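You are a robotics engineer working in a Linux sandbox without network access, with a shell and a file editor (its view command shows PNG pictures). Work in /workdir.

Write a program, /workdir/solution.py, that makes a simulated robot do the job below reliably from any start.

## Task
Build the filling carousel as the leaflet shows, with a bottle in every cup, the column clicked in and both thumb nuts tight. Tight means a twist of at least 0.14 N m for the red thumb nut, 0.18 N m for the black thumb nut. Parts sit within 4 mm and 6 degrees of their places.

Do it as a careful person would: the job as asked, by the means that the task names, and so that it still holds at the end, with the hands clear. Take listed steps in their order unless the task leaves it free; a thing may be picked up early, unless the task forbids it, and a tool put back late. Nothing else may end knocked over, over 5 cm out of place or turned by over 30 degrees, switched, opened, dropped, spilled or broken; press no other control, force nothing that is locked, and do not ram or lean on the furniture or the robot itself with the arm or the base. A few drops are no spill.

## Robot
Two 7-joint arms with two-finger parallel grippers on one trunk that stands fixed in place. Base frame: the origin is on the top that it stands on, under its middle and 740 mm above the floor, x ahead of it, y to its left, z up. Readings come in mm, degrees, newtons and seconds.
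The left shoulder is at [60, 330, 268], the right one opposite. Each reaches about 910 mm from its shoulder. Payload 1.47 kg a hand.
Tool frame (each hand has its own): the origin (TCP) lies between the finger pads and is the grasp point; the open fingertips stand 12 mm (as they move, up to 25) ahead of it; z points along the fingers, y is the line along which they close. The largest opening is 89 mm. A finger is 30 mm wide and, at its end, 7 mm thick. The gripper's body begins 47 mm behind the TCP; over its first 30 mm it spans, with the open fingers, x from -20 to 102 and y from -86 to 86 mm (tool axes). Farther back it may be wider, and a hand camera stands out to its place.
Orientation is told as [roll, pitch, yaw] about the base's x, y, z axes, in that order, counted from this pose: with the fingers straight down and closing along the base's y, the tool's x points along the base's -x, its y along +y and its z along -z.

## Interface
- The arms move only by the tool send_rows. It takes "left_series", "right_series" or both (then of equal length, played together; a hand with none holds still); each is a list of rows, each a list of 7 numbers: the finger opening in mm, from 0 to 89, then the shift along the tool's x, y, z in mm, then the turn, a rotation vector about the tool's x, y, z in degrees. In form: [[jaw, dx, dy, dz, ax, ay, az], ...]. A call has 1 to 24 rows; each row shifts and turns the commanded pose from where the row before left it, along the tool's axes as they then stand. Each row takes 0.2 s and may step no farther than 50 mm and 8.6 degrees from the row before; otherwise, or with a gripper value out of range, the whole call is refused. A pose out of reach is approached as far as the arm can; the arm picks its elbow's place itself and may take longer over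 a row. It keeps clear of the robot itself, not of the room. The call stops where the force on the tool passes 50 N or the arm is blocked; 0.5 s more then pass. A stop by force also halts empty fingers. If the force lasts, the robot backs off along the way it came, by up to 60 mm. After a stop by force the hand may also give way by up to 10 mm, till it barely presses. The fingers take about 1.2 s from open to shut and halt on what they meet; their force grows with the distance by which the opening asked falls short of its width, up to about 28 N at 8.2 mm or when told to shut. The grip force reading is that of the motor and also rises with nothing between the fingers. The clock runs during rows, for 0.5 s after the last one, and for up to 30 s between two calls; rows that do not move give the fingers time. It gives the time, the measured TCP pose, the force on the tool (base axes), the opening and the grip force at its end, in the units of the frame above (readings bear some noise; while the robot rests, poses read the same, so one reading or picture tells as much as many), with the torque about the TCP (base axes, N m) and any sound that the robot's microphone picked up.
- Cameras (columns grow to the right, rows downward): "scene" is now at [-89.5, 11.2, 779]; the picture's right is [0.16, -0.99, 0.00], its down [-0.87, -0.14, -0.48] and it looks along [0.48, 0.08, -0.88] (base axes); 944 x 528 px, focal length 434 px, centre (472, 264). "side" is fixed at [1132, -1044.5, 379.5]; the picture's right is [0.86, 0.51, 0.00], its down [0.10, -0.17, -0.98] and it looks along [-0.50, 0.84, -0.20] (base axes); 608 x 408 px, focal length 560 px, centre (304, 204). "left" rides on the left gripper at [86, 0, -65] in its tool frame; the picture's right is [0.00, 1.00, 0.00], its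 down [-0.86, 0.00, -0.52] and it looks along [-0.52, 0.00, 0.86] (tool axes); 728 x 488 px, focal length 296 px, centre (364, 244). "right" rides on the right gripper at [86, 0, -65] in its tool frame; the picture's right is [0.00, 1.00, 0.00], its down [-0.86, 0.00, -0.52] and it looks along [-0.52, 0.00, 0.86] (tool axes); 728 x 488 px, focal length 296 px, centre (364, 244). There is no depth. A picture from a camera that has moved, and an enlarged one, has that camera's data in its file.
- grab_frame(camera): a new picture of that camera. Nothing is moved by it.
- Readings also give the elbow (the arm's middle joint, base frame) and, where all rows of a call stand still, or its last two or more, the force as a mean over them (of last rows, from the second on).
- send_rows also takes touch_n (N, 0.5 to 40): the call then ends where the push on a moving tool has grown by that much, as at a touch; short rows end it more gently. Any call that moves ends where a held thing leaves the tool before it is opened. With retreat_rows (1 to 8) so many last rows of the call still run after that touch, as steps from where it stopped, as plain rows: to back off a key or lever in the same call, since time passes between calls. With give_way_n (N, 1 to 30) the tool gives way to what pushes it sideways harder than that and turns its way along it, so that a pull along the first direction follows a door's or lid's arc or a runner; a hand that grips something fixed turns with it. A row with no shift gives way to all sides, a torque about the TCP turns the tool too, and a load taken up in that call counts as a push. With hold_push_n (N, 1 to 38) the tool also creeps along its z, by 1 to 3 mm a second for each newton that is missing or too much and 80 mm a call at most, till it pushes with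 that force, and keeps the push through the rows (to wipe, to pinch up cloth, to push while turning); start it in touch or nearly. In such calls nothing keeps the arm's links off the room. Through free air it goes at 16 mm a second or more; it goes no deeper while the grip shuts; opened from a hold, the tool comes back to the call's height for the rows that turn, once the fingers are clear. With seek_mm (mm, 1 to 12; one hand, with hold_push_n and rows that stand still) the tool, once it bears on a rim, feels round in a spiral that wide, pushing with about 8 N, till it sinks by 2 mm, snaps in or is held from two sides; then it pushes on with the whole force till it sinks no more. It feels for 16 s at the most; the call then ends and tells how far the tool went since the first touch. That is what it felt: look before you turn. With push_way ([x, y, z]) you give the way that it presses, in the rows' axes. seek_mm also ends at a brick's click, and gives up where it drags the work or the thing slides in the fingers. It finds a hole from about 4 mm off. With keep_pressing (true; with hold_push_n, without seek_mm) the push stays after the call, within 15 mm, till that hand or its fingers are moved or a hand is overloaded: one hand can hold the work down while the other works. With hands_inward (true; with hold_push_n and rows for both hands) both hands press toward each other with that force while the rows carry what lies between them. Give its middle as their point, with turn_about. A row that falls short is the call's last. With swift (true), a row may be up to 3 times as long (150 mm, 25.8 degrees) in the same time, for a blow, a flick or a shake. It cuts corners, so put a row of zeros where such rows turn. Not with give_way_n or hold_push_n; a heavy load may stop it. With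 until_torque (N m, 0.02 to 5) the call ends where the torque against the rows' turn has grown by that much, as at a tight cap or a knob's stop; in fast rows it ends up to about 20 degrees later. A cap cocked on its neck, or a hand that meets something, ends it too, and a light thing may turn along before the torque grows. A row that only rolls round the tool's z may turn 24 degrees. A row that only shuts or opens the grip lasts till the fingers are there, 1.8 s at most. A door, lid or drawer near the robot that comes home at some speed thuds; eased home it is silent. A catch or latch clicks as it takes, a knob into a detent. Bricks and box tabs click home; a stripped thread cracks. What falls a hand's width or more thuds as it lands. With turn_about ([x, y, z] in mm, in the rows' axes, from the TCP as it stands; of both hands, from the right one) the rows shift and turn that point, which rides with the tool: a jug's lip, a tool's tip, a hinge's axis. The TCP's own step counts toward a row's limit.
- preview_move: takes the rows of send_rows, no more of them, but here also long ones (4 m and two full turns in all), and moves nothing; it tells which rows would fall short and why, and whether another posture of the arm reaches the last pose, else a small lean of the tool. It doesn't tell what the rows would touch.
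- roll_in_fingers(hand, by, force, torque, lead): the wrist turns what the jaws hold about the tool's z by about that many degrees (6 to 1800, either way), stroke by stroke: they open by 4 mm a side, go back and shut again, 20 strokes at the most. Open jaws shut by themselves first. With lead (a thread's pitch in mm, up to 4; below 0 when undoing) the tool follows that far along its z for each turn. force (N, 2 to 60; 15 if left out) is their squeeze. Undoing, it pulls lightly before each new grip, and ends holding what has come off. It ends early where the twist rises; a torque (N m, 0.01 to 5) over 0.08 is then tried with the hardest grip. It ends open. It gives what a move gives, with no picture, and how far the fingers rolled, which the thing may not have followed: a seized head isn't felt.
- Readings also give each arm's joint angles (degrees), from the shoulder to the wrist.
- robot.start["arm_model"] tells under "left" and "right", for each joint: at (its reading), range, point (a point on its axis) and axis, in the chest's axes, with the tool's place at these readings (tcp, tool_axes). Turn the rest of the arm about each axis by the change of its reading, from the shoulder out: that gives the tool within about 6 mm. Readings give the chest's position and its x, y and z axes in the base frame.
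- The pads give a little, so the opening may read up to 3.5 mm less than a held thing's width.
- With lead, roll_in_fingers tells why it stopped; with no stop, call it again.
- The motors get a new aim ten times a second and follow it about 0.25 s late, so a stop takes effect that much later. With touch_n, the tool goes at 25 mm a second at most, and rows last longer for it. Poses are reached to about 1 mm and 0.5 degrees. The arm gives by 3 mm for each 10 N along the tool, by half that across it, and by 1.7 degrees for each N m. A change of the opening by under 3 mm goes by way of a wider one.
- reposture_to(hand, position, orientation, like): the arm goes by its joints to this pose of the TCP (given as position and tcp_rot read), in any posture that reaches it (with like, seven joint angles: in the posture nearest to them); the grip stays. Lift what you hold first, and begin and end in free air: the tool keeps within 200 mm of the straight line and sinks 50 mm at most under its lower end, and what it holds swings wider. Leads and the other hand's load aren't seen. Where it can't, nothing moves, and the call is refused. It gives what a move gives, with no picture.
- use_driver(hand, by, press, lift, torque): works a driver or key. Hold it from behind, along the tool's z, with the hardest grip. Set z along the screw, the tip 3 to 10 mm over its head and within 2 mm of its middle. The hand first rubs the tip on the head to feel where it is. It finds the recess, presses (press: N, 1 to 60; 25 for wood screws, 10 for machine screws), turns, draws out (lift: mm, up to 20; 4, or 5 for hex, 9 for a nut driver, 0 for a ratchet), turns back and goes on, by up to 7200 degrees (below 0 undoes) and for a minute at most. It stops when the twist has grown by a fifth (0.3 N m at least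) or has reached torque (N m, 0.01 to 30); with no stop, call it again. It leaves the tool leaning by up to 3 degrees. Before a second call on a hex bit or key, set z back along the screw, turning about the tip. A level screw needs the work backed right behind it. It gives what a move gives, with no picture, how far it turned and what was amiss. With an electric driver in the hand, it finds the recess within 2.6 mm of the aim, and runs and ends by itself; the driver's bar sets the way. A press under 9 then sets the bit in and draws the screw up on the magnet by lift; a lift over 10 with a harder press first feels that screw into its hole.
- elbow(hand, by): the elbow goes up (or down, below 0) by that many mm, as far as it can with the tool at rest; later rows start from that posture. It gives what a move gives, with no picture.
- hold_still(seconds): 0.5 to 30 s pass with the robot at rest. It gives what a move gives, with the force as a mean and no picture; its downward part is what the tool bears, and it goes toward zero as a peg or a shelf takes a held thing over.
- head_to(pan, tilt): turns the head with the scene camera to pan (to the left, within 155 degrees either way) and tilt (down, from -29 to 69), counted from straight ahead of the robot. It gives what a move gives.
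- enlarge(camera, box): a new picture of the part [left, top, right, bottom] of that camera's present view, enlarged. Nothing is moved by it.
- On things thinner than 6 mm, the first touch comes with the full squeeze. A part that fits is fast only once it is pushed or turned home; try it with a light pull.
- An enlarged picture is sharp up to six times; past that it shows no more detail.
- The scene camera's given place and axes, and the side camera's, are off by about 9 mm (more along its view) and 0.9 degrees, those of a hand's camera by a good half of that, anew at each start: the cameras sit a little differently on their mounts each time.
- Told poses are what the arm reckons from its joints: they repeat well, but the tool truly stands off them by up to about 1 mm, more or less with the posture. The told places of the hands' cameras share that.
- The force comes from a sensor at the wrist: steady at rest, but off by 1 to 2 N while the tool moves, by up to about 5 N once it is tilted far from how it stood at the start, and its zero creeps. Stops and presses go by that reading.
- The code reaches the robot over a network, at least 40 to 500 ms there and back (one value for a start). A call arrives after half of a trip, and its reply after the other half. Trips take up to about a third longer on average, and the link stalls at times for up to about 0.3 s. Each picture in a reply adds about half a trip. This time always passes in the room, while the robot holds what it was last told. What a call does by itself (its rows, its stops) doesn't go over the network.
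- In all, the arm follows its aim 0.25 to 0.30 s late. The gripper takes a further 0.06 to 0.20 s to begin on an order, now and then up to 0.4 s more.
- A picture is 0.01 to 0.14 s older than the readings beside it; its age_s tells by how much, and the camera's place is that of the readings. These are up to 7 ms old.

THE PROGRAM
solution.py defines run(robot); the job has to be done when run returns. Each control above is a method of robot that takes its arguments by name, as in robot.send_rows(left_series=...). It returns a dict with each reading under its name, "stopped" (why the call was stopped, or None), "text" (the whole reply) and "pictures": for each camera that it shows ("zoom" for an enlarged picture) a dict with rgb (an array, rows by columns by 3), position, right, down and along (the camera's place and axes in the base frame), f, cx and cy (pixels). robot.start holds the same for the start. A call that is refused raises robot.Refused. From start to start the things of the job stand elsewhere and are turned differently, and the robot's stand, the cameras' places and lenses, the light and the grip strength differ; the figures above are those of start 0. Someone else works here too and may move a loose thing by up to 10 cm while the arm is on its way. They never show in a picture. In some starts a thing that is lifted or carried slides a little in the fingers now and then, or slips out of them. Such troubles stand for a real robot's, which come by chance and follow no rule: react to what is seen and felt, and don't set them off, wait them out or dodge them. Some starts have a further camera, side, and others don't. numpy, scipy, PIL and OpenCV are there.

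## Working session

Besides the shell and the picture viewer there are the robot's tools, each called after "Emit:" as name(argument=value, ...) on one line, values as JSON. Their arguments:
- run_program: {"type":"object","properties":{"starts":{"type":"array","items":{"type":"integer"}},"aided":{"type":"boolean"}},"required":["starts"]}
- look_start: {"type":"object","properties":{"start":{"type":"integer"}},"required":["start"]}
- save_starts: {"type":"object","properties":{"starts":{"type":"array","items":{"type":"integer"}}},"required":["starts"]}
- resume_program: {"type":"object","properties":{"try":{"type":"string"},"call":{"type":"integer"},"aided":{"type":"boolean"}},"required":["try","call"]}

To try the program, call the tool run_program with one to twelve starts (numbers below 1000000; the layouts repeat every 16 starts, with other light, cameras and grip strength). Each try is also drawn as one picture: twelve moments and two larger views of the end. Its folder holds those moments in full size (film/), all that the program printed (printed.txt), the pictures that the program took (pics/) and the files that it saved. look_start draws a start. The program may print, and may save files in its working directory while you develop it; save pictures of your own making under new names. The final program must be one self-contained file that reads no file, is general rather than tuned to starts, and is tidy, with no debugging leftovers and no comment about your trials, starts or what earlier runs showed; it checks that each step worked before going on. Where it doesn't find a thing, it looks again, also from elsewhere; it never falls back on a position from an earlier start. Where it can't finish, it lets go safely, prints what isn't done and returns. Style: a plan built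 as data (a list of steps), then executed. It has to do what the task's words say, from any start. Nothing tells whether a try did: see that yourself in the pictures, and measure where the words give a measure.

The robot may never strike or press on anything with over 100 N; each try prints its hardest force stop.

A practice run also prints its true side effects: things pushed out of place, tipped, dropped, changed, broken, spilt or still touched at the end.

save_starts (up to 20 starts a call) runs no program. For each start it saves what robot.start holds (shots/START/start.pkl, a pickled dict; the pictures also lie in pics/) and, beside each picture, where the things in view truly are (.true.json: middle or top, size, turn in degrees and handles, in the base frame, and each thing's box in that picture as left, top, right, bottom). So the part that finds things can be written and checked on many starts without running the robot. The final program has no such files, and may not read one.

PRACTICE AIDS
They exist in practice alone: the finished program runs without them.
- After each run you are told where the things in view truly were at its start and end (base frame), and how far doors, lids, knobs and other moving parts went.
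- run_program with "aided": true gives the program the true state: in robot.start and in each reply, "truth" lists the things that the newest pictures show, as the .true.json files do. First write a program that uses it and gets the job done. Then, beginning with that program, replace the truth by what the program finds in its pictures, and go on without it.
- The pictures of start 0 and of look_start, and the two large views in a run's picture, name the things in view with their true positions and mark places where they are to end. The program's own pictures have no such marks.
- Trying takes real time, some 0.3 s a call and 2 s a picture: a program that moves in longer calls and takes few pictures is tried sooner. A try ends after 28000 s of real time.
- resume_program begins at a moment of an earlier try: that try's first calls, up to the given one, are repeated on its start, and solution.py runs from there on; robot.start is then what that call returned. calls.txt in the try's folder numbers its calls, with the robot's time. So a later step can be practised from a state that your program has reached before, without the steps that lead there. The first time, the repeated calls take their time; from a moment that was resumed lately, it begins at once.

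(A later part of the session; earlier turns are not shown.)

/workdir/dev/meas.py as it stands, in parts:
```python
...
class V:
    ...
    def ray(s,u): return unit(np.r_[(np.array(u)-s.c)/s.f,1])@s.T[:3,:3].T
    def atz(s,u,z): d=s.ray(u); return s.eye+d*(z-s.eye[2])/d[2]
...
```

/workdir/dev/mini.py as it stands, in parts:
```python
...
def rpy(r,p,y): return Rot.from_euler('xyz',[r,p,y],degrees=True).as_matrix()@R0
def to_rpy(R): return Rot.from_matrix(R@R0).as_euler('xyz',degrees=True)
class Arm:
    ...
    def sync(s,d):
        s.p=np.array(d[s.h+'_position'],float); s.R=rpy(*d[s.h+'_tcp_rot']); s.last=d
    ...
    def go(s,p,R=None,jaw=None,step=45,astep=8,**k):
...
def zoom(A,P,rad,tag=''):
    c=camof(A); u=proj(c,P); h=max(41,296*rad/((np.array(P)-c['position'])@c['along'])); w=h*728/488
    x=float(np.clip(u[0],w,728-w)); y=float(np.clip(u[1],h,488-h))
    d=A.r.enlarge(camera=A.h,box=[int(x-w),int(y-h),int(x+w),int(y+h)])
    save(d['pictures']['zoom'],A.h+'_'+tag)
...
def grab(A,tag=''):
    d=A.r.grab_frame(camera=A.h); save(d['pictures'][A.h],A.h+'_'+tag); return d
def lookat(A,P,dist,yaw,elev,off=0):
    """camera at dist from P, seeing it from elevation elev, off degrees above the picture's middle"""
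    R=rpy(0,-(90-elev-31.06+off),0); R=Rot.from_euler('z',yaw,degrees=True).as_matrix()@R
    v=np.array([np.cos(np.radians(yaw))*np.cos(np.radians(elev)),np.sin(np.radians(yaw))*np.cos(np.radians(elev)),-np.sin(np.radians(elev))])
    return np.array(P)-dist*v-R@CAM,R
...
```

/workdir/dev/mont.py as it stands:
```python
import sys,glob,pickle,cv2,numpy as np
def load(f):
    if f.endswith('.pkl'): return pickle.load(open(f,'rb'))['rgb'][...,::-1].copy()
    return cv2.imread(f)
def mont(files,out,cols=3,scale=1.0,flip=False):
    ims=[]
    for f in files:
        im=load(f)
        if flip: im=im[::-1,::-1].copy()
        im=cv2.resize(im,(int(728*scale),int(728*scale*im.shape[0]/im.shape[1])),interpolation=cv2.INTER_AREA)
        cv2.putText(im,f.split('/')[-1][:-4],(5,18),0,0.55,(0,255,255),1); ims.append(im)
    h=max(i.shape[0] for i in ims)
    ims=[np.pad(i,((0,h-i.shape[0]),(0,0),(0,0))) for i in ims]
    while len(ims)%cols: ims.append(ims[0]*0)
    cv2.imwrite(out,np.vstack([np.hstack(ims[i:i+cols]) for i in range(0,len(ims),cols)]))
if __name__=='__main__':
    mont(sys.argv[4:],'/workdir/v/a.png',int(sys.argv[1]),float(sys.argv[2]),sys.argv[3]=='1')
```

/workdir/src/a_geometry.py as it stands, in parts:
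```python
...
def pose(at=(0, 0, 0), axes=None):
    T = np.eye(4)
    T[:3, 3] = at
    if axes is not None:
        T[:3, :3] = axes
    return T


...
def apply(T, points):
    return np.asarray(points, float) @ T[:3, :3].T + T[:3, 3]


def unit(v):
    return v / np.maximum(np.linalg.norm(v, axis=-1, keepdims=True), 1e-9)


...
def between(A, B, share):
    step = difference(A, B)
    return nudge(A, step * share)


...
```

View /workdir/v/a.png

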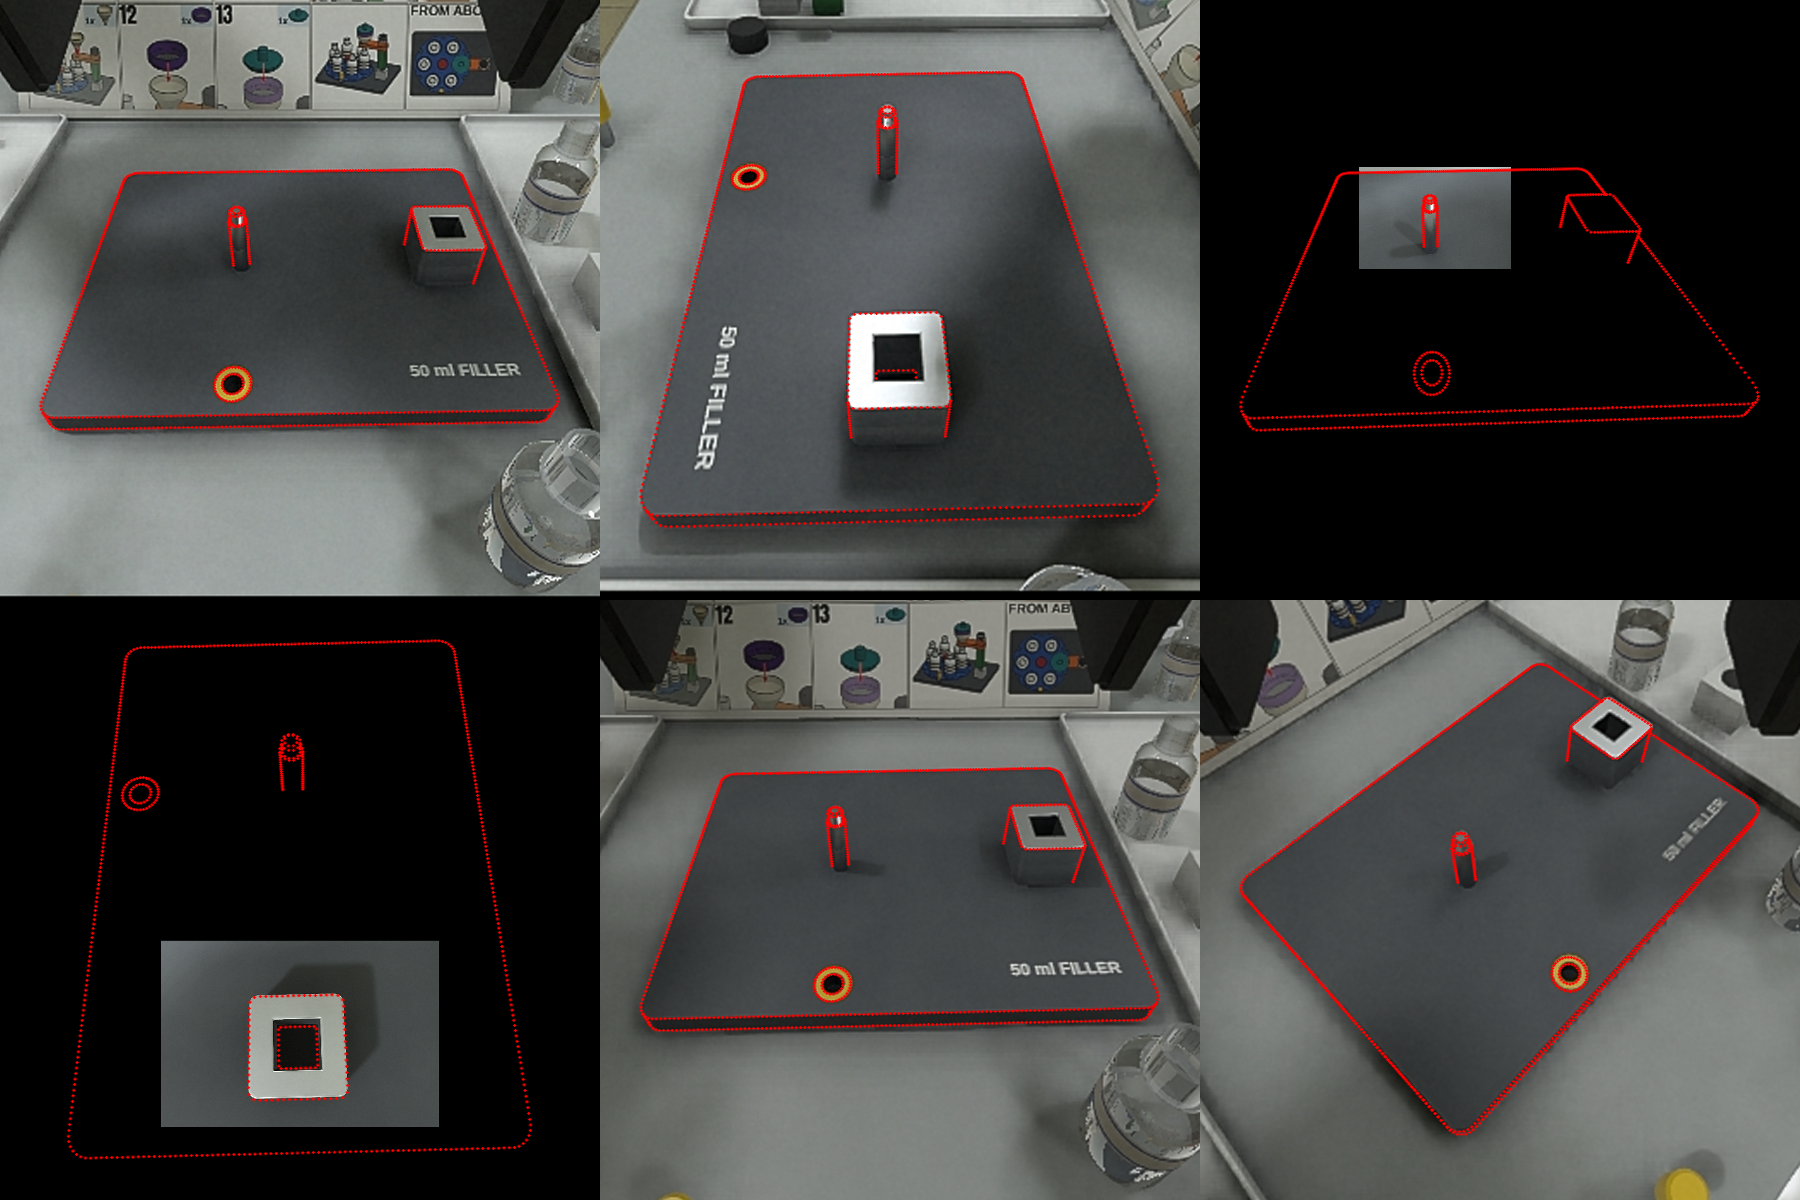

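```bash
cd /workdir; cat > dev/t_null.py <<'EOF'
def run(robot):
    import json
    log=[]
    for h,sg in (('right',-1),('left',1)):
        A=Arm(robot,h)
        def g(p,yaw,pitch=0):
            d=A.go(p,rpy(0,pitch,yaw)); A.sync(d); log.append((h,p,yaw,pitch,d[h+'_position'],d[h+'_tcp_rot'],d[h+'_joint angles'],d[h+'_elbow']))
        for p,yaw in [((500,300,300),0),((450,0,300),0),((450,0,150),60),((350,350,150),120),((450,0,150),200),((550,450,150),260),((450,0,150),200),((350,350,150),120),((450,0,150),60),((300,450,150),60),((450,0,150),60),((500,300,300),0)]:
            g([p[0],sg*p[1],p[2]],sg*yaw)
        if h=='right':
            # small moves
            for k in range(3):
                tgt=np.array([480.+10*k,-250,250]); d=A.go(tgt,rpy(0,0,-40)); 
                for i in range(4):
                    A.sync(d); d=A.go(tgt,rpy(0,0,-40))
            d=robot.hold_still(seconds=1); print(d['right_position'],d['right_tcp_rot'])
            for i in range(6):
                d=robot.send_rows(right_series=[[89,0.2,0,0,0,0,0]]); print(d['right_position'],d['right_tcp_rot'],d['time_s'])
            A.sync(d)
            d=robot.preview_move(right_series=[[89,0,0,0,0,0,-120]]); print(d.keys(),d['text'])
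            d=robot.preview_move(right_series=[[89,0,100,0,0,0,20]]); print(d['text'])
            d=robot.reposture_to(hand='right',position=[500,-330,300],orientation=[0,0,-90],like=[-20,10,20,100,0,90,-90]); print(d['text'],d['pictures'].keys())
            d=robot.elbow(hand='right',by=-40); print(d['right_joint angles'],d['right_elbow'],d['right_position'])
    json.dump(log,open('log.json','w'))
EOF
cat dev/mini.py dev/t_null.py | sed "s/^        print(s.h,'->'.*/        if p[2]==250: print(np.round(np.array(d[s.h+'_position'])-p,1),np.round(np.array(d[s.h+'_tcp_rot'])-to_rpy(R),1))/" > solution.py
```

```text
(no output)
```

Emit:
run_program(starts=[0])

```text
start 0: the program ran to its end; ended at 88 s after 50 calls; force stops 0; side effects: none; picture: runs/006_start0/film.png
truly, at the start (base frame, mm): carousel base middle [433.0, 65.0, 30.0], turned 91.0 degrees; thrust ring middle [370.0, -327.0, 16.0], turned 90.0 degrees; turntable middle [500.0, -277.0, 27.0], turned 90.0 degrees; index pin middle [600.0, -5.0, 22.0], turned -101.0 degrees; ruled bottle middle [217.0, 322.0, 40.0], turned 30.0 degrees; ruled bottle middle [566.0, 155.0, 40.0], turned -87.0 degrees; ruled bottle middle [391.0, 226.0, 44.0], turned -135.0 degrees; ruled bottle middle [448.0, 476.0, 40.0], turned 46.0 degrees; ruled bottle middle [547.0, 498.0, 40.0], turned 58.0 degrees; ruled bottle middle [199.0, 501.0, 40.0], turned 78.0 degrees; spacer tube middle [478.0, -157.0, 39.0], turned 4.0 degrees; funnel arm middle [552.0, 359.0, 27.0], turned -4.0 degrees; collar funnel middle [567.0, 273.0, 33.0], turned -107.0 degrees; strainer middle [450.0, 359.0, 13.0], turned -109.0 degrees; dust lid middle [352.0, 488.0, 13.0], turned 67.0 degrees; square column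 middle [300.0, -247.0, 22.0], turned -70.0 degrees
truly, at the end (base frame, mm): carousel base middle [433.0, 65.0, 30.0], turned 91.0 degrees; thrust ring middle [370.0, -327.0, 16.0], turned 90.0 degrees; turntable middle [500.0, -277.0, 27.0], turned 90.0 degrees; index pin middle [600.0, -5.0, 22.0], turned -101.0 degrees; ruled bottle middle [217.0, 322.0, 40.0], turned 30.0 degrees; ruled bottle middle [566.0, 155.0, 40.0], turned -87.0 degrees; ruled bottle middle [391.0, 226.0, 44.0], turned -135.0 degrees; ruled bottle middle [448.0, 476.0, 40.0], turned 46.0 degrees; ruled bottle middle [547.0, 498.0, 40.0], turned 58.0 degrees; ruled bottle middle [199.0, 501.0, 40.0], turned 78.0 degrees; spacer tube middle [478.0, -157.0, 39.0], turned 4.0 degrees; funnel arm middle [552.0, 359.0, 27.0], turned -4.0 degrees; collar funnel middle [567.0, 273.0, 33.0], turned -107.0 degrees; strainer middle [450.0, 359.0, 13.0], turned -109.0 degrees; dust lid middle [352.0, 488.0, 13.0], turned 67.0 degrees; square column middle [300.0, -247.0, 22.0], turned -70.0 degrees
[0. 0. 0.] [-0.2 -0.1 -0.4]
[-0.1  0.   0. ] [-0.2 -0.1  0.2]
[-0.4  0.1 -0.1] [0.5 0.  0.3]
[0.9 0.1 0. ] [-0.2 -0.1 -0.3]
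[-0.4  0.4 -0.3] [-0.2 -0.1  0.3]
[ 0.4 -0.5  1.1] [-0.2  0.   0.2]
[-1.3  0.5 -1.1] [ 0.1  0.3 -0.3]
[ 1.1 -0.2 -0.1] [ 0.2 -0.4  0.3]
[-0.3 -0.2  0.7] [-0.3  0.1 -0.3]
[-0.6  0.3 -0.4] [0.4 0.1 0.3]
[-0.2  0.3 -0.5] [0.4 0.1 0.3]
[ 0.1 -0.3  0.4] [-0.3  0.1 -0.3]
[-0.2  0.3 -0.6] [ 0.1 -0.3  0.3]
[-0.1 -0.5  0.3] [ 0.   0.5 -0.3]
[-0.5  0.9  0.5] [ 0.1 -0.3  0.2]
[499.6, -249.2, 250.5] [0.1, -0.3, -39.8]
[499.6, -249.2, 250.5] [0.1, -0.3, -39.8] 49.3
[499.6, -249.2, 250.5] [0.1, -0.3, -39.8] 50.2
[499.6, -249.2, 250.5] [0.1, -0.3, -39.8] 51.0
[499.6, -249.2, 250.5] [0.1, -0.3, -39.8] 51.8
[499.6, -249.2, 250.5] [0.1, -0.3, -39.8] 52.6
[499.6, -249.2, 250.5] [0.1, -0.3, -39.8] 53.4
dict_keys(['stopped', 'text', 'right hand would fall short', 'pictures']) right hand would fall short: row 1 (row 1: joint 7 at its end (1 is at the shoulder); short by 0.0 mm and 19.0 degrees; another posture of the arm reaches the last pose)
every row is in reach
time_s: 56.3
left_position: [347.3, 306.2, 328.5]
left_tcp_rot: [0.0, 0.0, 0.0]
left_force: [0.3, -0.1, 0.0]
left_moment: [0.02, 0.04, 0.01]
left_width: 88.8
left_grasp_force: 0.2
left_joint angles: [61.5, -50.8, -35.2, 131.3, -26.6, 93.3, -144.2]
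left_elbow: [-9.2, 520.0, 485.9]
right_position: [499.9, -330.2, 299.7]
right_tcp_rot: [-0.1, 0.0, -90.1]
right_force: [0.0, 0.0, 0.2]
right_moment: [0.01, 0.0, 0.0]
right_width: 88.8
right_grasp_force: 0.0
right_joint angles: [-6.1, -7.6, 5.7, 113.4, 0.8, 74.3, -90.6]
right_elbow: [73.9, -325.9, 564.9]
chest position: [0.0, 0.1, 268.2]
chest axes: [[1.0, -0.0001, 0.0], [0.0001, 1.0, 0.0], [0.0, 0.0, 1.0]]
head pan, tilt: [9.0, 61.2] dict_keys([])
[-86.1, -32.2, 69.0, 111.5, 30.0, 82.4, -114.8] [98.9, -187.0, 525.9] [500.3, -330.2, 299.8]
```

```bash
cd /workdir; cat > dev/t_fine.py <<'EOF'
def run(robot):
    A=Arm(robot,'right'); Rm=rpy(0,0,-90)
    d=robot.reposture_to(hand='right',position=[450,-100,250],orientation=[0,0,-90],like=[20,10,0,100,0,90,-70]); 
    A.p=np.array([450.,-100,250]); A.R=Rm
    def err(d): return ' '.join('%.1f'%x for x in np.r_[np.array(d['right_position'])-A.p, np.array(d['right_tcp_rot'])-to_rpy(A.R)])
    print('rep',err(d))
    def mv(dp,**k): return err(A.go(A.p+dp,**k))
    print('0.3x',[mv([0.3,0,0]) for i in range(10)])
    print('-0.3x',[mv([-0.3,0,0]) for i in range(10)])
    print('0.3z',[mv([0,0,0.3]) for i in range(8)])
    print('2y',[mv([0,2,0]) for i in range(5)])
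    print('5z',[mv([0,0,5*(-1)**i]) for i in range(6)])
    print('20z',[mv([0,0,20*(-1)**i]) for i in range(6)])
    print('20z slow',[mv([0,0,20*(-1)**i],step=2) for i in range(6)])
    print('40x',[mv([40*(-1)**i,0,0]) for i in range(6)])
    print('touch',[mv([0,0,20*(-1)**i],touch_n=5) for i in range(4)])
    print('still',[mv([0,0,0]) for i in range(2)])
    r=[]
    for i in range(6):
        t=A.p+[0,0,10*(-1)**i]
        d=robot.reposture_to(hand='right',position=list(t),orientation=[0,0,-90],like=d['right_joint angles']); A.p=t; r.append(err(d))
    print('rep10',r)
    r=[]
    for i in range(6):
        t=A.p+[0.3,0,0]
        d=robot.reposture_to(hand='right',position=list(t),orientation=[0,0,-90],like=d['right_joint angles']); A.p=t; r.append(err(d))
    print('rep.3',r,d['time_s'])
EOF
cat dev/mini.py dev/t_fine.py | sed "/^        print(s.h,'->'.*/d" > solution.py
cat > src/b_arm.py <<'EOF'


# ---------------------------------------------------------------- the arms' joints and bodies

DOWN = np.diag([-1.0, 1.0, -1.0])


def tool_pose(position, rot):
    return pose(position, Rotation.from_euler("xyz", rot, degrees=True).as_matrix() @ DOWN)


def tool_rot(T):
    return Rotation.from_matrix(T[:3, :3] @ DOWN).as_euler("xyz", degrees=True)


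class Joints:
    """Forward and inverse kinematics of one arm, from the model that the robot tells."""

    def __init__(self, start, side):
        model = start["arm_model"][side]
        chest = pose(start["chest position"], np.array(start["chest axes"]).T)
        self.zero = np.array(model["at"], float)
        self.low, self.high = np.array(model["range"], float).T
        self.points = apply(chest, model["point"])
        self.axes = unit(np.array(model["axis"], float) @ chest[:3, :3].T)
        self.tool = tool_pose(start[side + "_position"], start[side + "_tcp_rot"])
        self.cross = np.array([np.cross(np.eye(3), axis) for axis in self.axes])

    def forward(self, q):
        """The tool's pose, and a point on each joint's axis with that axis."""
        t = np.radians(q - self.zero)[:, None, None]
        steps = np.tile(np.eye(4), (7, 1, 1))
        steps[:, :3, :3] += np.sin(t) * self.cross + (1 - np.cos(t)) * self.cross @ self.cross
        steps[:, :3, 3] = self.points - np.einsum("nij,nj->ni", steps[:, :3, :3], self.points)
        for k in range(1, 7):
            steps[k] = steps[k - 1] @ steps[k]
        points = np.einsum("nij,nj->ni", steps[:, :3, :3], self.points) + steps[:, :3, 3]
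        return steps[6] @ self.tool, points, np.einsum("nij,nj->ni", steps[:, :3, :3], self.axes)

    def solve(self, goal, q, held=None, rounds=40):
        """The joint angles near q that reach the goal, or None; held names a joint that stays."""
        q = np.array(q, float)
        for _ in range(rounds):
            T, points, axes = self.forward(q)
            twist = cv2.Rodrigues(goal[:3, :3] @ T[:3, :3].T)[0].ravel()
            error = np.r_[(goal[:3, 3] - T[:3, 3]) / 300, twist]
            if np.abs(error).max() < 5e-4:
                return q
            arms = (T[:3, 3] - points) / 300
            J = np.vstack([(axes[:, [1, 2, 0]] * arms[:, [2, 0, 1]] - axes[:, [2, 0, 1]] * arms[:, [1, 2, 0]]).T, axes.T])
            if held is not None:
                J[:, held] = 0
            step = np.degrees(J.T @ np.linalg.solve(J @ J.T + 1e-3 * np.eye(6), error))
            q = np.clip(q + step * min(1, 25 / max(np.abs(step).max(), 1e-9)), self.low + 3, self.high - 3)
        return None
EOF
cat > dev/k1.py <<'EOF'
import pickle,json
for f in ('a_geometry','b_arm'): exec(open(f'/workdir/src/{f}.py').read())
st=pickle.load(open('/workdir/shots/0/start.pkl','rb'))
K={h:Joints(st,h) for h in('left','right')}; q={h:np.array(st[h+'_joint angles']) for h in K}
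for h,p,yaw,pitch,pos,rot,qq,el in json.load(open('/workdir/runs/006_start0/log.json')):
    A=K[h].forward(q[h])[0]; B=tool_pose(pos,rot); x=q[h]
    for s in np.linspace(0,1,12):
        if x is not None: x=K[h].solve(pose(A[:3,3]*(1-s)+B[:3,3]*s,between(A,B,s)[:3,:3]),x)
    T,P,_=K[h].forward(np.array(qq))
    print(h,p,yaw,np.round(qq).astype(int),None if x is None else np.round(x).astype(int),'fk',round(gap(T,B),1),np.round(el).astype(int)); q[h]=np.array(qq)
EOF
OMP_NUM_THREADS=1 python3 dev/k1.py
```

```text
right [500, -300, 300] 0 [-102   21  116  113  -19   77 -160] None fk 0.5 [  89 -419  550]
right [450, 0, 300] 0 [ -89  -10  124   97    9   77 -146] [ -89  -11  124   97    9   77 -146] fk 0.6 [ 102 -247  551]
right [450, 0, 150] -60 [-86 -23 120 114  24  57 -97] [-86 -23 121 113  24  57 -96] fk 0.6 [  94 -187  527]
right [350, -350, 150] -120 [-130   48  128  156  -40   64  -31] [-129   48  127  156  -41   65  -31] fk 0.6 [ -34 -505  490]
right [450, 0, 150] -200 [-104  -16  142  114   12   54   51] [-103  -16  141  114   13   54   51] fk 0.5 [ 121 -222  539]
right [550, -450, 150] -260 [-139  -21  121  116   22   55   51] [-138  -21  120  116   22   55   51] fk 0.6 [ 187 -279  533]
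right [450, 0, 150] -200 [-101  -16  139  115   13   54   51] [-102  -16  139  115   13   53   51] fk 0.5 [ 118 -219  538]
right [350, -350, 150] -120 [-129   48  127  155  -41   66  -30] [-127   50  126  155  -43   67  -29] fk 0.3 [ -31 -511  486]
right [450, 0, 150] -60 [-18  26  65 113 -28  58 -60] [-18  27  65 113 -29  58 -60] fk 0.4 [ 217 -331  521]
right [300, -450, 150] -60 [-141   69  122  157  -54   82 -101] [-143   67  122  157  -52   80 -102] fk 0.5 [-117 -531  397]
right [450, 0, 150] -60 [-17  26  64 113 -28  58 -60] [-15  24  61 113 -25  57 -62] fk 0.5 [ 217 -329  521]
right [500, -300, 300] 0 [ -85   40  111  111  -37   86 -146] [ -87   37  111  112  -34   84 -148] fk 0.3 [ 123 -501  503]
left [500, 300, 300] 0 [  82  -23  -67  112  -21   79 -158] [  82  -23  -67  112  -21   79 -158] fk 0.4 [ 94 431 546]
left [450, 0, 300] 0 [  95   12  -60   97   10   77 -147] [  96   12  -61   97   11   77 -148] fk 0.8 [ 98 241 549]
left [450, 0, 150] 60 [ 97  25 -63 114  27  57 -99] [ 97  25 -63 114  27  57 -99] fk 0.6 [ 89 179 523]
left [350, 350, 150] 120 [ 135   39 -139  157   30   58  -88] [ 137   38 -142  157   27   57  -86] fk 0.8 [-25 196 520]
left [450, 0, 150] 200 [108  49 -84 110  52  72  26] [108  49 -84 111  52  72  25] fk 0.6 [ 41 100 456]
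left [550, 450, 150] 260 [ 55  49 -85 112  53  72  30] [ 55  48 -84 112  52  72  31] fk 0.6 [232 176 455]
left [450, 0, 150] 200 [108  50 -84 111  52  72  26] [108  49 -84 111  52  72  26] fk 0.2 [ 39  98 454]
left [350, 350, 150] 120 [ 135   38 -140  157   28   58  -88] [ 136   38 -140  157   28   57  -87] fk 0.5 [-22 201 523]
left [450, 0, 150] 60 [ 95  24 -60 113  25  57 -98] [ 96  25 -61 113  26  57 -98] fk 0.3 [ 93 184 525]
left [300, 450, 150] 60 [  37  -67  -58  157  -52   80 -102] [  39  -70  -59  157  -54   82 -101] fk 0.2 [-120  523  407]
left [450, 0, 150] 60 [ 96  25 -61 113  26  57 -98] [ 95  25 -60 113  25  57 -97] fk 0.5 [ 91 179 523]
left [500, 300, 300] 0 [  88  -30  -69  112  -28   81 -153] [  90  -32  -69  112  -30   82 -152] fk 0.3 [105 463 531]
```

Emit:
run_program(starts=[0])

```text
start 0: the program ran to its end; ended at 77 s after 76 calls; force stops 0; side effects: none; picture: runs/007_start0/film.png
truly, at the start (base frame, mm): carousel base middle [433.0, 65.0, 30.0], turned 91.0 degrees; thrust ring middle [370.0, -327.0, 16.0], turned 90.0 degrees; turntable middle [500.0, -277.0, 27.0], turned 90.0 degrees; index pin middle [600.0, -5.0, 22.0], turned -101.0 degrees; ruled bottle middle [217.0, 322.0, 40.0], turned 30.0 degrees; ruled bottle middle [566.0, 155.0, 40.0], turned -87.0 degrees; ruled bottle middle [391.0, 226.0, 44.0], turned -135.0 degrees; ruled bottle middle [448.0, 476.0, 40.0], turned 46.0 degrees; ruled bottle middle [547.0, 498.0, 40.0], turned 58.0 degrees; ruled bottle middle [199.0, 501.0, 40.0], turned 78.0 degrees; spacer tube middle [478.0, -157.0, 39.0], turned 4.0 degrees; funnel arm middle [552.0, 359.0, 27.0], turned -4.0 degrees; collar funnel middle [567.0, 273.0, 33.0], turned -107.0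 degrees; strainer middle [450.0, 359.0, 13.0], turned -109.0 degrees; dust lid middle [352.0, 488.0, 13.0], turned 67.0 degrees; square column middle [300.0, -247.0, 22.0], turned -70.0 degrees
truly, at the end (base frame, mm): carousel base middle [433.0, 65.0, 30.0], turned 91.0 degrees; thrust ring middle [370.0, -327.0, 16.0], turned 90.0 degrees; turntable middle [500.0, -277.0, 27.0], turned 90.0 degrees; index pin middle [600.0, -5.0, 22.0], turned -101.0 degrees; ruled bottle middle [217.0, 322.0, 40.0], turned 30.0 degrees; ruled bottle middle [566.0, 155.0, 40.0], turned -87.0 degrees; ruled bottle middle [391.0, 226.0, 44.0], turned -135.0 degrees; ruled bottle middle [448.0, 476.0, 40.0], turned 46.0 degrees; ruled bottle middle [547.0, 498.0, 40.0], turned 58.0 degrees; ruled bottle middle [199.0, 501.0, 40.0], turned 78.0 degrees; spacer tube middle [478.0, -157.0, 39.0], turned 4.0 degrees; funnel arm middle [552.0, 359.0, 27.0], turned -4.0 degrees; collar funnel middle [567.0, 273.0, 33.0], turned -107.0 degrees; strainer middle [450.0, 359.0, 13.0], turned -109.0 degrees; dust lid middle [352.0, 488.0, 13.0], turned 67.0 degrees; square column middle [300.0, -247.0, 22.0], turned -70.0 degrees
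rep -0.5 0.6 -0.2 0.1 -0.2 0.1
0.3x ['-0.3 0.5 -0.2 0.1 -0.2 0.2', '0.3 -0.2 -0.3 0.1 -0.3 0.2', '-0.1 0.0 -0.3 0.1 -0.2 0.2', '-0.4 0.0 -0.3 0.1 -0.2 0.2', '-0.7 0.0 -0.3 0.1 -0.2 0.2', '0.1 0.2 -0.3 0.1 -0.2 0.2', '-0.2 0.2 -0.3 0.1 -0.2 0.2', '-0.5 0.2 -0.3 0.1 -0.2 0.2', '0.2 0.4 -0.3 0.1 -0.2 0.2', '-0.1 0.4 -0.3 0.1 -0.2 0.2']
-0.3x ['0.2 0.4 -0.3 0.1 -0.2 0.2', '0.5 0.4 -0.3 0.1 -0.2 0.2', '-0.4 0.1 -0.4 0.1 -0.2 0.2', '-0.0 0.1 -0.4 0.1 -0.2 0.2', '0.3 0.1 -0.4 0.1 -0.2 0.2', '-0.3 -0.1 -0.5 0.1 -0.2 0.2', '0.1 -0.2 -0.5 0.1 -0.2 0.2', '0.4 -0.2 -0.5 0.1 -0.2 0.2', '0.7 -0.2 -0.5 0.1 -0.2 0.2', '-0.2 -0.2 -0.5 0.1 -0.2 0.2']
0.3z ['-0.3 0.0 0.2 0.1 -0.2 0.2', '-0.3 0.0 -0.2 0.1 -0.2 0.2', '-0.3 0.0 -0.5 0.1 -0.2 0.2', '0.0 0.1 0.3 0.1 -0.2 0.2', '0.0 0.1 -0.1 0.1 -0.2 0.2', '0.0 0.1 -0.4 0.1 -0.2 0.2', '0.0 0.1 -0.7 0.1 -0.2 0.2', '0.0 0.0 0.2 0.1 -0.2 0.2']
2y ['-0.5 0.3 0.1 0.1 -0.3 0.2', '0.1 0.3 -0.0 0.1 -0.3 0.2', '0.0 0.2 -0.0 0.1 -0.3 0.2', '-0.4 0.2 -0.2 0.1 -0.3 0.2', '0.4 -0.2 -0.3 0.1 -0.2 0.2']
5z ['0.2 0.3 0.4 0.1 -0.2 0.2', '0.4 0.4 -0.5 0.1 -0.3 0.2', '0.2 0.4 0.3 0.1 -0.2 0.2', '-0.5 0.5 0.1 0.1 -0.3 0.2', '-0.1 0.0 0.6 0.1 -0.2 0.2', '-0.1 0.2 0.1 0.1 -0.3 0.2']
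20z ['0.1 0.1 0.1 0.2 -0.2 0.2', '-0.4 0.7 0.2 0.1 -0.3 0.2', '0.1 0.6 0.6 0.2 -0.2 0.2', '-0.5 0.4 0.2 0.1 -0.3 0.2', '0.3 0.1 -0.0 0.2 -0.2 0.2', '-0.1 0.2 -0.1 0.1 -0.3 0.2']
20z slow ['-0.5 -0.2 0.1 0.1 -0.2 0.2', '-0.1 0.2 -0.6 0.1 -0.3 0.2', '0.1 0.2 -0.2 0.1 -0.2 0.2', '0.1 0.3 -0.0 0.1 -0.3 0.2', '0.4 0.1 0.1 0.1 -0.2 0.2', '-0.1 -0.2 -0.3 0.1 -0.3 0.2']
40x ['0.2 -0.7 -0.3 0.0 -0.3 0.2', '-0.2 0.0 -0.1 0.2 -0.2 0.2', '0.6 0.3 -0.0 0.0 -0.2 0.2', '-0.4 -0.7 -0.7 0.2 -0.2 0.2', '0.1 0.5 0.3 -0.1 0.1 0.2', '0.1 -0.2 -0.5 0.0 0.2 0.1']
touch ['-0.2 0.0 -0.1 0.0 0.2 0.1', '0.1 0.3 -0.1 -0.1 0.1 0.1', '0.1 0.1 0.6 0.0 0.2 0.1', '-0.2 0.0 -0.3 -0.1 0.1 0.1']
still ['-0.2 0.0 0.1 -0.1 0.2 0.1', '-0.2 0.0 -0.0 -0.1 0.2 0.1']
rep10 ['0.1 0.1 0.5 0.0 0.2 0.1', '0.0 0.0 -0.0 -0.1 0.1 0.1', '-0.2 -0.1 -0.4 0.0 0.2 0.1', '0.1 0.0 -0.0 -0.1 0.1 0.1', '-0.1 0.1 -0.2 0.0 0.2 0.1', '-0.1 -0.1 0.4 -0.1 0.1 0.1']
rep.3 ['-0.4 -0.1 0.2 -0.1 0.2 0.1', '0.1 0.0 0.2 -0.1 0.2 0.1', '-0.2 0.0 0.1 -0.1 0.2 0.1', '-0.5 0.0 0.1 -0.1 0.2 0.1', '0.5 0.1 -0.0 -0.1 0.1 0.1', '0.2 0.1 -0.0 -0.1 0.2 0.1'] 77.2
```

```bash
cd /workdir; cat > dev/m2.py <<'EOF'
exec(open('/workdir/dev/meas.py').read())
M=dict(right=np.array([-2.99, 4.47, 0.43, -0.19, 0.4, 0.38]),left=np.array([-2.95, 3.29, -4.22, -0.48, 0.42, 0.06]))
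vs=[V(f,M['left' if 'left' in f else 'right']) for f in sorted(glob.glob('/workdir/runs/005_start0/*.pkl'))]
fl=lambda x,y:(727-x,487-y)
def tri(l):
    A=sum(np.eye(3)-np.outer(v.ray(u),v.ray(u)) for v,u in l); b=sum((np.eye(3)-np.outer(v.ray(u),v.ray(u)))@v.eye for v,u in l); return np.linalg.solve(A,b)
EOF
python3 - <<'EOF'
exec(open('/workdir/dev/m2.py').read())
print(tri([(vs[0],fl(524,295)),(vs[3],fl(936-728,217)),(vs[26],fl(291,944-488))]))
print(vs[26].atz(fl(14,722-488),10))
EOF
cat > dev/t_show.py <<'EOF'
def tip(w): return 12+np.sqrt(55**2-(35.465-(88.8-w)/2)**2)-42.04
def run(robot):
    A={h:Arm(robot,h) for h in('left','right')}; K={h:Joints(robot.start,h) for h in A}
    def rep(h,p,R,like):
        q=K[h].solve(pose(p,R),like,rounds=200)
        d=robot.reposture_to(hand=h,position=[float(x) for x in p],orientation=[float(x) for x in to_rpy(R)],like=[float(x) for x in (like if q is None else q)])
        A[h].p=np.array(p,float); A[h].R=R; print(h,d[h+'_joint angles'],d['stopped'])
    def jaw(a,w): a.jaw=w; d=robot.send_rows(**{a.h+'_series':[[w,0,0,0,0,0,0]]}); return d
    parts=dict(right=[('ring',370,-327,12,40,-90),('nut',518,-106,3,24,-90),('pin',600,-5,28,16,-90),('tube',478,-157,58,24,-86),('tt',500,-277,31,26,-90)],
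      left=[('bot',448,476,68,20,90),('arm',552,359,29,26,176),('fun',567,273,52,51,90),('str',450,359,11,52,90),('lid',352,488,12,14,90)])
    for h,o,sg in(('right','left',-1),('left','right',1)):
        a,b=A[h],A[o]; P=np.array([480,sg*150,300.])
        rep(h,[480,sg*330,330],rpy(0,0,sg*90),[0,0,0,110,0,80,-90])
        p,R=lookat(b,P-[0,0,35],210,sg*90,0,0)
        b.go([450,-sg*250,350]); rep(o,p,R,[-30,30,0,90,-50,130,60])
        grab(b,'none')
        for nm,x,y,z,w,yaw in parts[h]:
            Rg=rpy(0,0,yaw); a.go([x,y,200],Rg,jaw=min(89,w+16)); g=np.array([x,y,z+tip(w)])
            a.go(g+[0,0,30]); a.go(g,touch_n=5); d=jaw(a,0); print(nm,d[h+'_width'],d[h+'_grasp_force'],d[h+'_force'],d['stopped'])
            a.go([x,y,220]); d=a.go(P,rpy(0,0,sg*90)); print('  ',d[h+'_width'],d[h+'_force']); grab(a,nm+'_held')
            dz={'bot':55,'tube':45,'fun':45,'pin':32}.get(nm,24); rad={'bot':48,'tube':45,'fun':36,'tt':50,'arm':45,'nut':18,'ring':20,'pin':26}.get(nm,25)
            zoom(b,P-[0,0,dz],rad,nm+'_side')
            if nm=='arm': a.go(P,rpy(0,0,170)); zoom(b,P-[0,0,dz],55,nm+'_side2'); a.go(P,rpy(0,0,sg*90))
            R2=Rot.from_euler('x',-sg*50,degrees=True).as_matrix()@rpy(0,0,sg*90); c=P-[0,0,35]; a.go(c-R2@[0,0,dz],R2); zoom(b,c,rad,nm+'_under')
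            a.go(P,rpy(0,0,sg*90)); a.go([x,y,220],Rg); a.go(g+[0,0,20]); a.go(g,touch_n=4); jaw(a,min(89,w+16)); a.go([x,y,200])
        a.go([480,sg*330,330])
        b.go(b.p+[0,-sg*80,60])
EOF
(cat src/a_geometry.py src/b_arm.py dev/mini.py dev/t_show.py) | sed "s/^        print(s.h,'->'/        if np.linalg.norm(np.array(d[s.h+'_position'])-p)>3 or d['stopped']: print(s.h,'->'/" > solution.py
python3 - <<'EOF'
import pickle
exec(open('/workdir/solution.py').read())
st=pickle.load(open('/workdir/shots/0/start.pkl','rb'))
for h,o,sg in(('right','left',-1),('left','right',1)):
    K=Joints(st,o); p,R=lookat(None,np.array([480,sg*150,265.]),210,sg*90,0,0); print(p,to_rpy(R))
    for like in ([-30,30,0,90,-50,130,60],[0,10,0,100,50,100,60],[30,30,0,90,50,130,60]):
        q=K.solve(pose(p,R),like,rounds=200); print(o,None if q is None else (np.round(q),np.round(K.forward(q)[1][[3,4]]).tolist()))
EOF
```

```text
[ 532.35896914 -110.15472441   13.49212783]
[ 125.8041841  -214.00378584   10.        ]
[480.         -40.05123224 305.13416161] [ 6.36110936e-15 -5.89400000e+01 -9.00000000e+01]
left (array([ -1.,   0.,  27., 121.,  72.,  54.,  72.]), [[108.0, 307.0, 561.0], [407.0, 160.0, 452.0]])
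left (array([ 15.,   0.,  12., 121.,  72.,  54.,  72.]), [[108.0, 307.0, 561.0], [407.0, 160.0, 452.0]])
left (array([ 35.,   0.,  -9., 121.,  72.,  54.,  72.]), [[108.0, 307.0, 561.0], [407.0, 160.0, 452.0]])
[480.          40.05123224 305.13416161] [-6.36110936e-15 -5.89400000e+01  9.00000000e+01]
right (array([ -1.,   0.,  27., 121.,  72.,  54.,  72.]), [[107.0, -307.0, 561.0], [407.0, -160.0, 452.0]])
right (array([ 15.,   0.,  12., 121.,  72.,  54.,  72.]), [[107.0, -307.0, 561.0], [407.0, -160.0, 452.0]])
right (array([ 35.,   0.,  -8., 121.,  72.,  54.,  72.]), [[107.0, -307.0, 561.0], [407.0, -160.0, 452.0]])
```

```bash
cd /workdir; sed -i "s/('nut',518,-106,3,24,-90)/('nut',532,-110,3,24,0)/; s/\[-30,30,0,90,-50,130,60\]/[10,0,15,120,72,54,72]/" dev/t_show.py; (cat src/a_geometry.py src/b_arm.py dev/mini.py dev/t_show.py) | sed "s/^        print(s.h,'->'/        if np.linalg.norm(np.array(d[s.h+'_position'])-p)>3 or d['stopped']: print(s.h,'->'/" > solution.py
```

```text
(no output)
```

Emit:
run_program(starts=[0])

```text
start 0: the program ran to its end; ended at 259 s after 175 calls; force stops 5, the hardest at 57 N; side effects: none; picture: runs/008_start0/film.png
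truly, at the start (base frame, mm): carousel base middle [433.0, 65.0, 30.0], turned 91.0 degrees; thrust ring middle [370.0, -327.0, 16.0], turned 90.0 degrees; turntable middle [500.0, -277.0, 27.0], turned 90.0 degrees; index pin middle [600.0, -5.0, 22.0], turned -101.0 degrees; ruled bottle middle [217.0, 322.0, 40.0], turned 30.0 degrees; ruled bottle middle [566.0, 155.0, 40.0], turned -87.0 degrees; ruled bottle middle [391.0, 226.0, 44.0], turned -135.0 degrees; ruled bottle middle [448.0, 476.0, 40.0], turned 46.0 degrees; ruled bottle middle [547.0, 498.0, 40.0], turned 58.0 degrees; ruled bottle middle [199.0, 501.0, 40.0], turned 78.0 degrees; spacer tube middle [478.0, -157.0, 39.0], turned 4.0 degrees; funnel arm middle [552.0, 359.0, 27.0], turned -4.0 degrees; collar funnel middle [567.0, 273.0, 33.0], turned -107.0 degrees; strainer middle [450.0, 359.0, 13.0], turned -109.0 degrees; dust lid middle [352.0, 488.0, 13.0], turned 67.0 degrees; square column middle [300.0, -247.0, 22.0], turned -70.0 degrees
truly, at the end (base frame, mm): carousel base middle [433.0, 65.0, 30.0], turned 91.0 degrees; thrust ring middle [371.0, -325.0, 16.0], turned 90.0 degrees; turntable middle [500.0, -275.0, 27.0], turned 91.0 degrees; index pin middle [600.0, -5.0, 22.0], turned -101.0 degrees; ruled bottle middle [217.0, 322.0, 40.0], turned 30.0 degrees; ruled bottle middle [566.0, 155.0, 40.0], turned -87.0 degrees; ruled bottle middle [392.0, 226.0, 44.0], turned -134.0 degrees; ruled bottle middle [448.0, 476.0, 40.0], turned 46.0 degrees; ruled bottle middle [547.0, 498.0, 40.0], turned 58.0 degrees; ruled bottle middle [199.0, 501.0, 40.0], turned 78.0 degrees; spacer tube middle [478.0, -154.0, 39.0], turned 4.0 degrees; funnel arm middle [552.0, 360.0,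 27.0], turned -4.0 degrees; collar funnel middle [567.0, 273.0, 33.0], turned -107.0 degrees; strainer middle [450.0, 359.0, 13.0], turned -109.0 degrees; dust lid middle [352.0, 487.0, 13.0], turned 67.0 degrees; square column middle [301.0, -245.0, 22.0], turned -68.0 degrees
rm); the commanded pose is now the measured one
right -> [ 480. -150.  300.] [  0.   0. -90.] got [566.6, -47.1, 230.4] [4.5, -0.4, -77.4] [26.7, 18.0, 3.6, 94.5, -3.3, 63.3, -71.1] F [0.4, -0.4, -0.3] w 4.9 pics []
   4.9 [0.4, -0.4, -0.3]
stopped stopped in row 5 (left hand): the force on the tool passed its limit at 57 N (the readings are from after the stop) (hand on the other arm); the commanded pose is now the measured one
right -> [600  -5 220] [  0.   0. -90.] got [581.6, -17.1, 232.9] [3.9, 4.1, -84.0] [17.3, 23.5, 16.0, 87.6, -4.8, 64.5, -62.1] F [-0.2, -0.6, -0.8] w 0.0 pics []
stopped stopped in row 3 (right hand): the force on the tool passed its limit at 50 N (the readings are from after the stop); the commanded pose is now the measured one
right -> [600.  -5.  73.] [  3.9   4.1 -84. ] got [585.3, -12.0, 209.7] [3.6, 4.3, -84.8] [17.7, 25.7, 15.9, 88.2, -5.1, 62.0, -61.0] F [-1.6, -0.5, 0.4] w 0.0 pics []
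stopped stopped in row 1 (right hand): the force on the tool changed by as much as was asked (hand on the other arm); the commanded pose now lies on the row's line, as far along as the tool got
right -> [600.  -5.  53.] [  3.6   4.3 -84.8] got [585.6, -12.6, 200.9] [3.7, 4.3, -84.8] [17.6, 26.0, 15.8, 89.1, -5.3, 60.6, -61.1] F [-0.1, -0.2, -0.2] w 0.0 pics []
right -> [600  -5 200] [  3.7   4.3 -84.8] got [596.9, -3.4, 200.6] [5.1, 4.9, -82.8] [17.9, 27.9, 16.1, 86.8, -5.9, 59.6, -62.6] F [-10.5, -4.7, 1.1] w 32.1 pics []
tube 24.0 27.5 [-0.4, 0.1, 0.1] None
   24.0 [0.0, -0.1, -0.5]
tt 30.0 27.4 [0.1, 0.4, 3.1] None
   30.0 [0.1, 0.4, -1.5]
left -> [480.   39.9 365.1] [  0.  -58.9 -90. ] got [529.6, 120.9, 359.0] [-2.0, -58.5, -75.6] [10.6, -8.2, -5.7, 121.3, 64.1, 63.9, 78.9] F [-0.2, 1.0, 0.2] w 88.8 pics []
left [1.9, -11.4, -1.7, 112.2, -0.3, 79.3, -89.7] None
right [7.9, 0.3, 18.1, 120.5, 71.7, 54.3, 72.6] None
bot 19.2 27.6 [0.2, 0.2, -0.1] None
   19.2 [0.1, 0.1, -0.2]
arm 0.0 22.8 [0.2, 0.4, 0.0] None
   0.0 [0.0, 0.4, -0.1]
fun 51.3 27.7 [0.3, 0.3, 0.4] None
   51.3 [0.1, 0.2, 0.0]
str 52.1 27.2 [0.3, 0.2, 0.2] None
   52.1 [0.2, 0.1, -0.2]
lid 14.0 28.2 [0.4, 0.4, -0.1] None
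   14.0 [0.2, 0.3, -0.2]
stopped stopped in row 1 (left hand): the force on the tool changed by as much as was asked; the commanded pose now lies on the row's line, as far along as the tool got
left -> [352.  488.   36.9] [ 0.  0. 90.] got [351.6, 487.8, 37.7] [-0.1, -0.1, 90.1] [-10.6, -2.3, -18.1, 157.4, -1.7, 24.7, -117.1] F [0.4, 0.2, 0.0] w 14.0 pics []
```

```bash
cd /workdir/runs/008_start0; head -c 1800 printed.txt | cut -c1-200; ls *.pkl | tr '\n' ' '; python3 ../../dev/mont.py 5 0.52 1 *ring_[su]*.pkl *nut_[su]*.pkl *tube_[su]*.pkl *tt_[su]*.pkl *bot_[su]*.pkl *fun_[su]*.pkl *str_[su]*.pkl *lid_[su]*.pkl *ring_held.pkl *bot_held.pkl *fun_held.pkl *tt_held.pkl
```

```text
right [0.2, -11.6, -0.2, 112.5, 0.0, 79.0, -89.8] None
left [21.5, 0.2, 4.6, 120.6, 71.9, 54.2, 72.4] None
ring 40.0 27.7 [-0.2, 0.2, 0.3] None
   40.0 [0.0, 0.3, -0.6]
stopped stopped in row 1 (right hand): the force on the tool changed by as much as was asked; the commanded pose now lies on the row's line, as far along as the tool got
right -> [ 370.  -327.    35.8] [  0.   0. -90.] got [369.4, -327.0, 36.1] [0.0, 0.0, -90.1] [1.2, -5.6, -0.6, 161.7, -0.2, 23.8, -89.2] F [-0.1, 0.0, 0.2] w 40.0 pics []
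stopped stopped in row 1 (right hand): the force on the tool changed by as much as was asked; the commanded pose now lies on the row's line, as far along as the tool got
right -> [ 532.  -110.    27.9] [0. 0. 0.] got [531.8, -108.9, 35.8] [-0.3, 0.1, 0.2] [19.3, 26.3, 6.1, 116.4, -4.8, 37.7, -151.7] F [-0.5, -0.2, 0.8] w 40.0 pics []
nut 27.3 27.8 [-0.2, -0.7, 2.4] None
   27.3 [-0.3, -0.1, -0.3]
stopped stopped in row 1 (right hand): the force on the tool changed by as much as was asked; the commanded pose now lies on the row's line, as far along as the tool got
right -> [ 532.  -110.    27.9] [0. 0. 0.] got [532.0, -110.3, 37.6] [0.3, -0.3, -0.4] [18.8, 25.8, 6.4, 117.1, -4.3, 37.0, -151.7] F [0.0, -0.2, 0.2] w 27.3 pics []
stopped stopped in row 12 (left hand): the force on the tool passed its limit at 54 N (the readings are from after the stop) (hand on the other arm); the commanded pose is now the measured one
right -> [600  -5 200] [  0.   0. -90.] got [583.0, -33.2, 214.4] [7.6, 3.4, -69.3] [25.5, 19.8, 3.9, 95.8, 1.1, 56.4, -82.0] F [-0.8, -0.3, -2.4] w 32.1 pics []
stopped stopped in row 4 (right hand): the force on the tool passed its limit at 50 N (the readings are from after the stop); the commanded pose is now the measured one
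right -> [600.  -5.  83.] [  7
001_left_none.pkl 002_right_ring_held.pkl 003_left_ring_side.pkl 004_left_ring_under.pkl 005_right_nut_held.pkl 006_left_nut_side.pkl 007_left_nut_under.pkl 008_right_pin_held.pkl 009_left_pin_side.pkl 010_left_pin_under.pkl 011_right_tube_held.pkl 012_left_tube_side.pkl 013_left_tube_under.pkl 014_right_tt_held.pkl 015_left_tt_side.pkl 016_left_tt_under.pkl 017_right_none.pkl 018_left_bot_held.pkl 019_right_bot_side.pkl 020_right_bot_under.pkl 021_left_arm_held.pkl 022_right_arm_side.pkl 023_right_arm_side2.pkl 024_right_arm_under.pkl 025_left_fun_held.pkl 026_right_fun_side.pkl 027_right_fun_under.pkl 028_left_str_held.pkl 029_right_str_side.pkl 030_right_str_under.pkl 031_left_lid_held.pkl 032_right_lid_side.pkl 033_right_lid_under.pkl 
```

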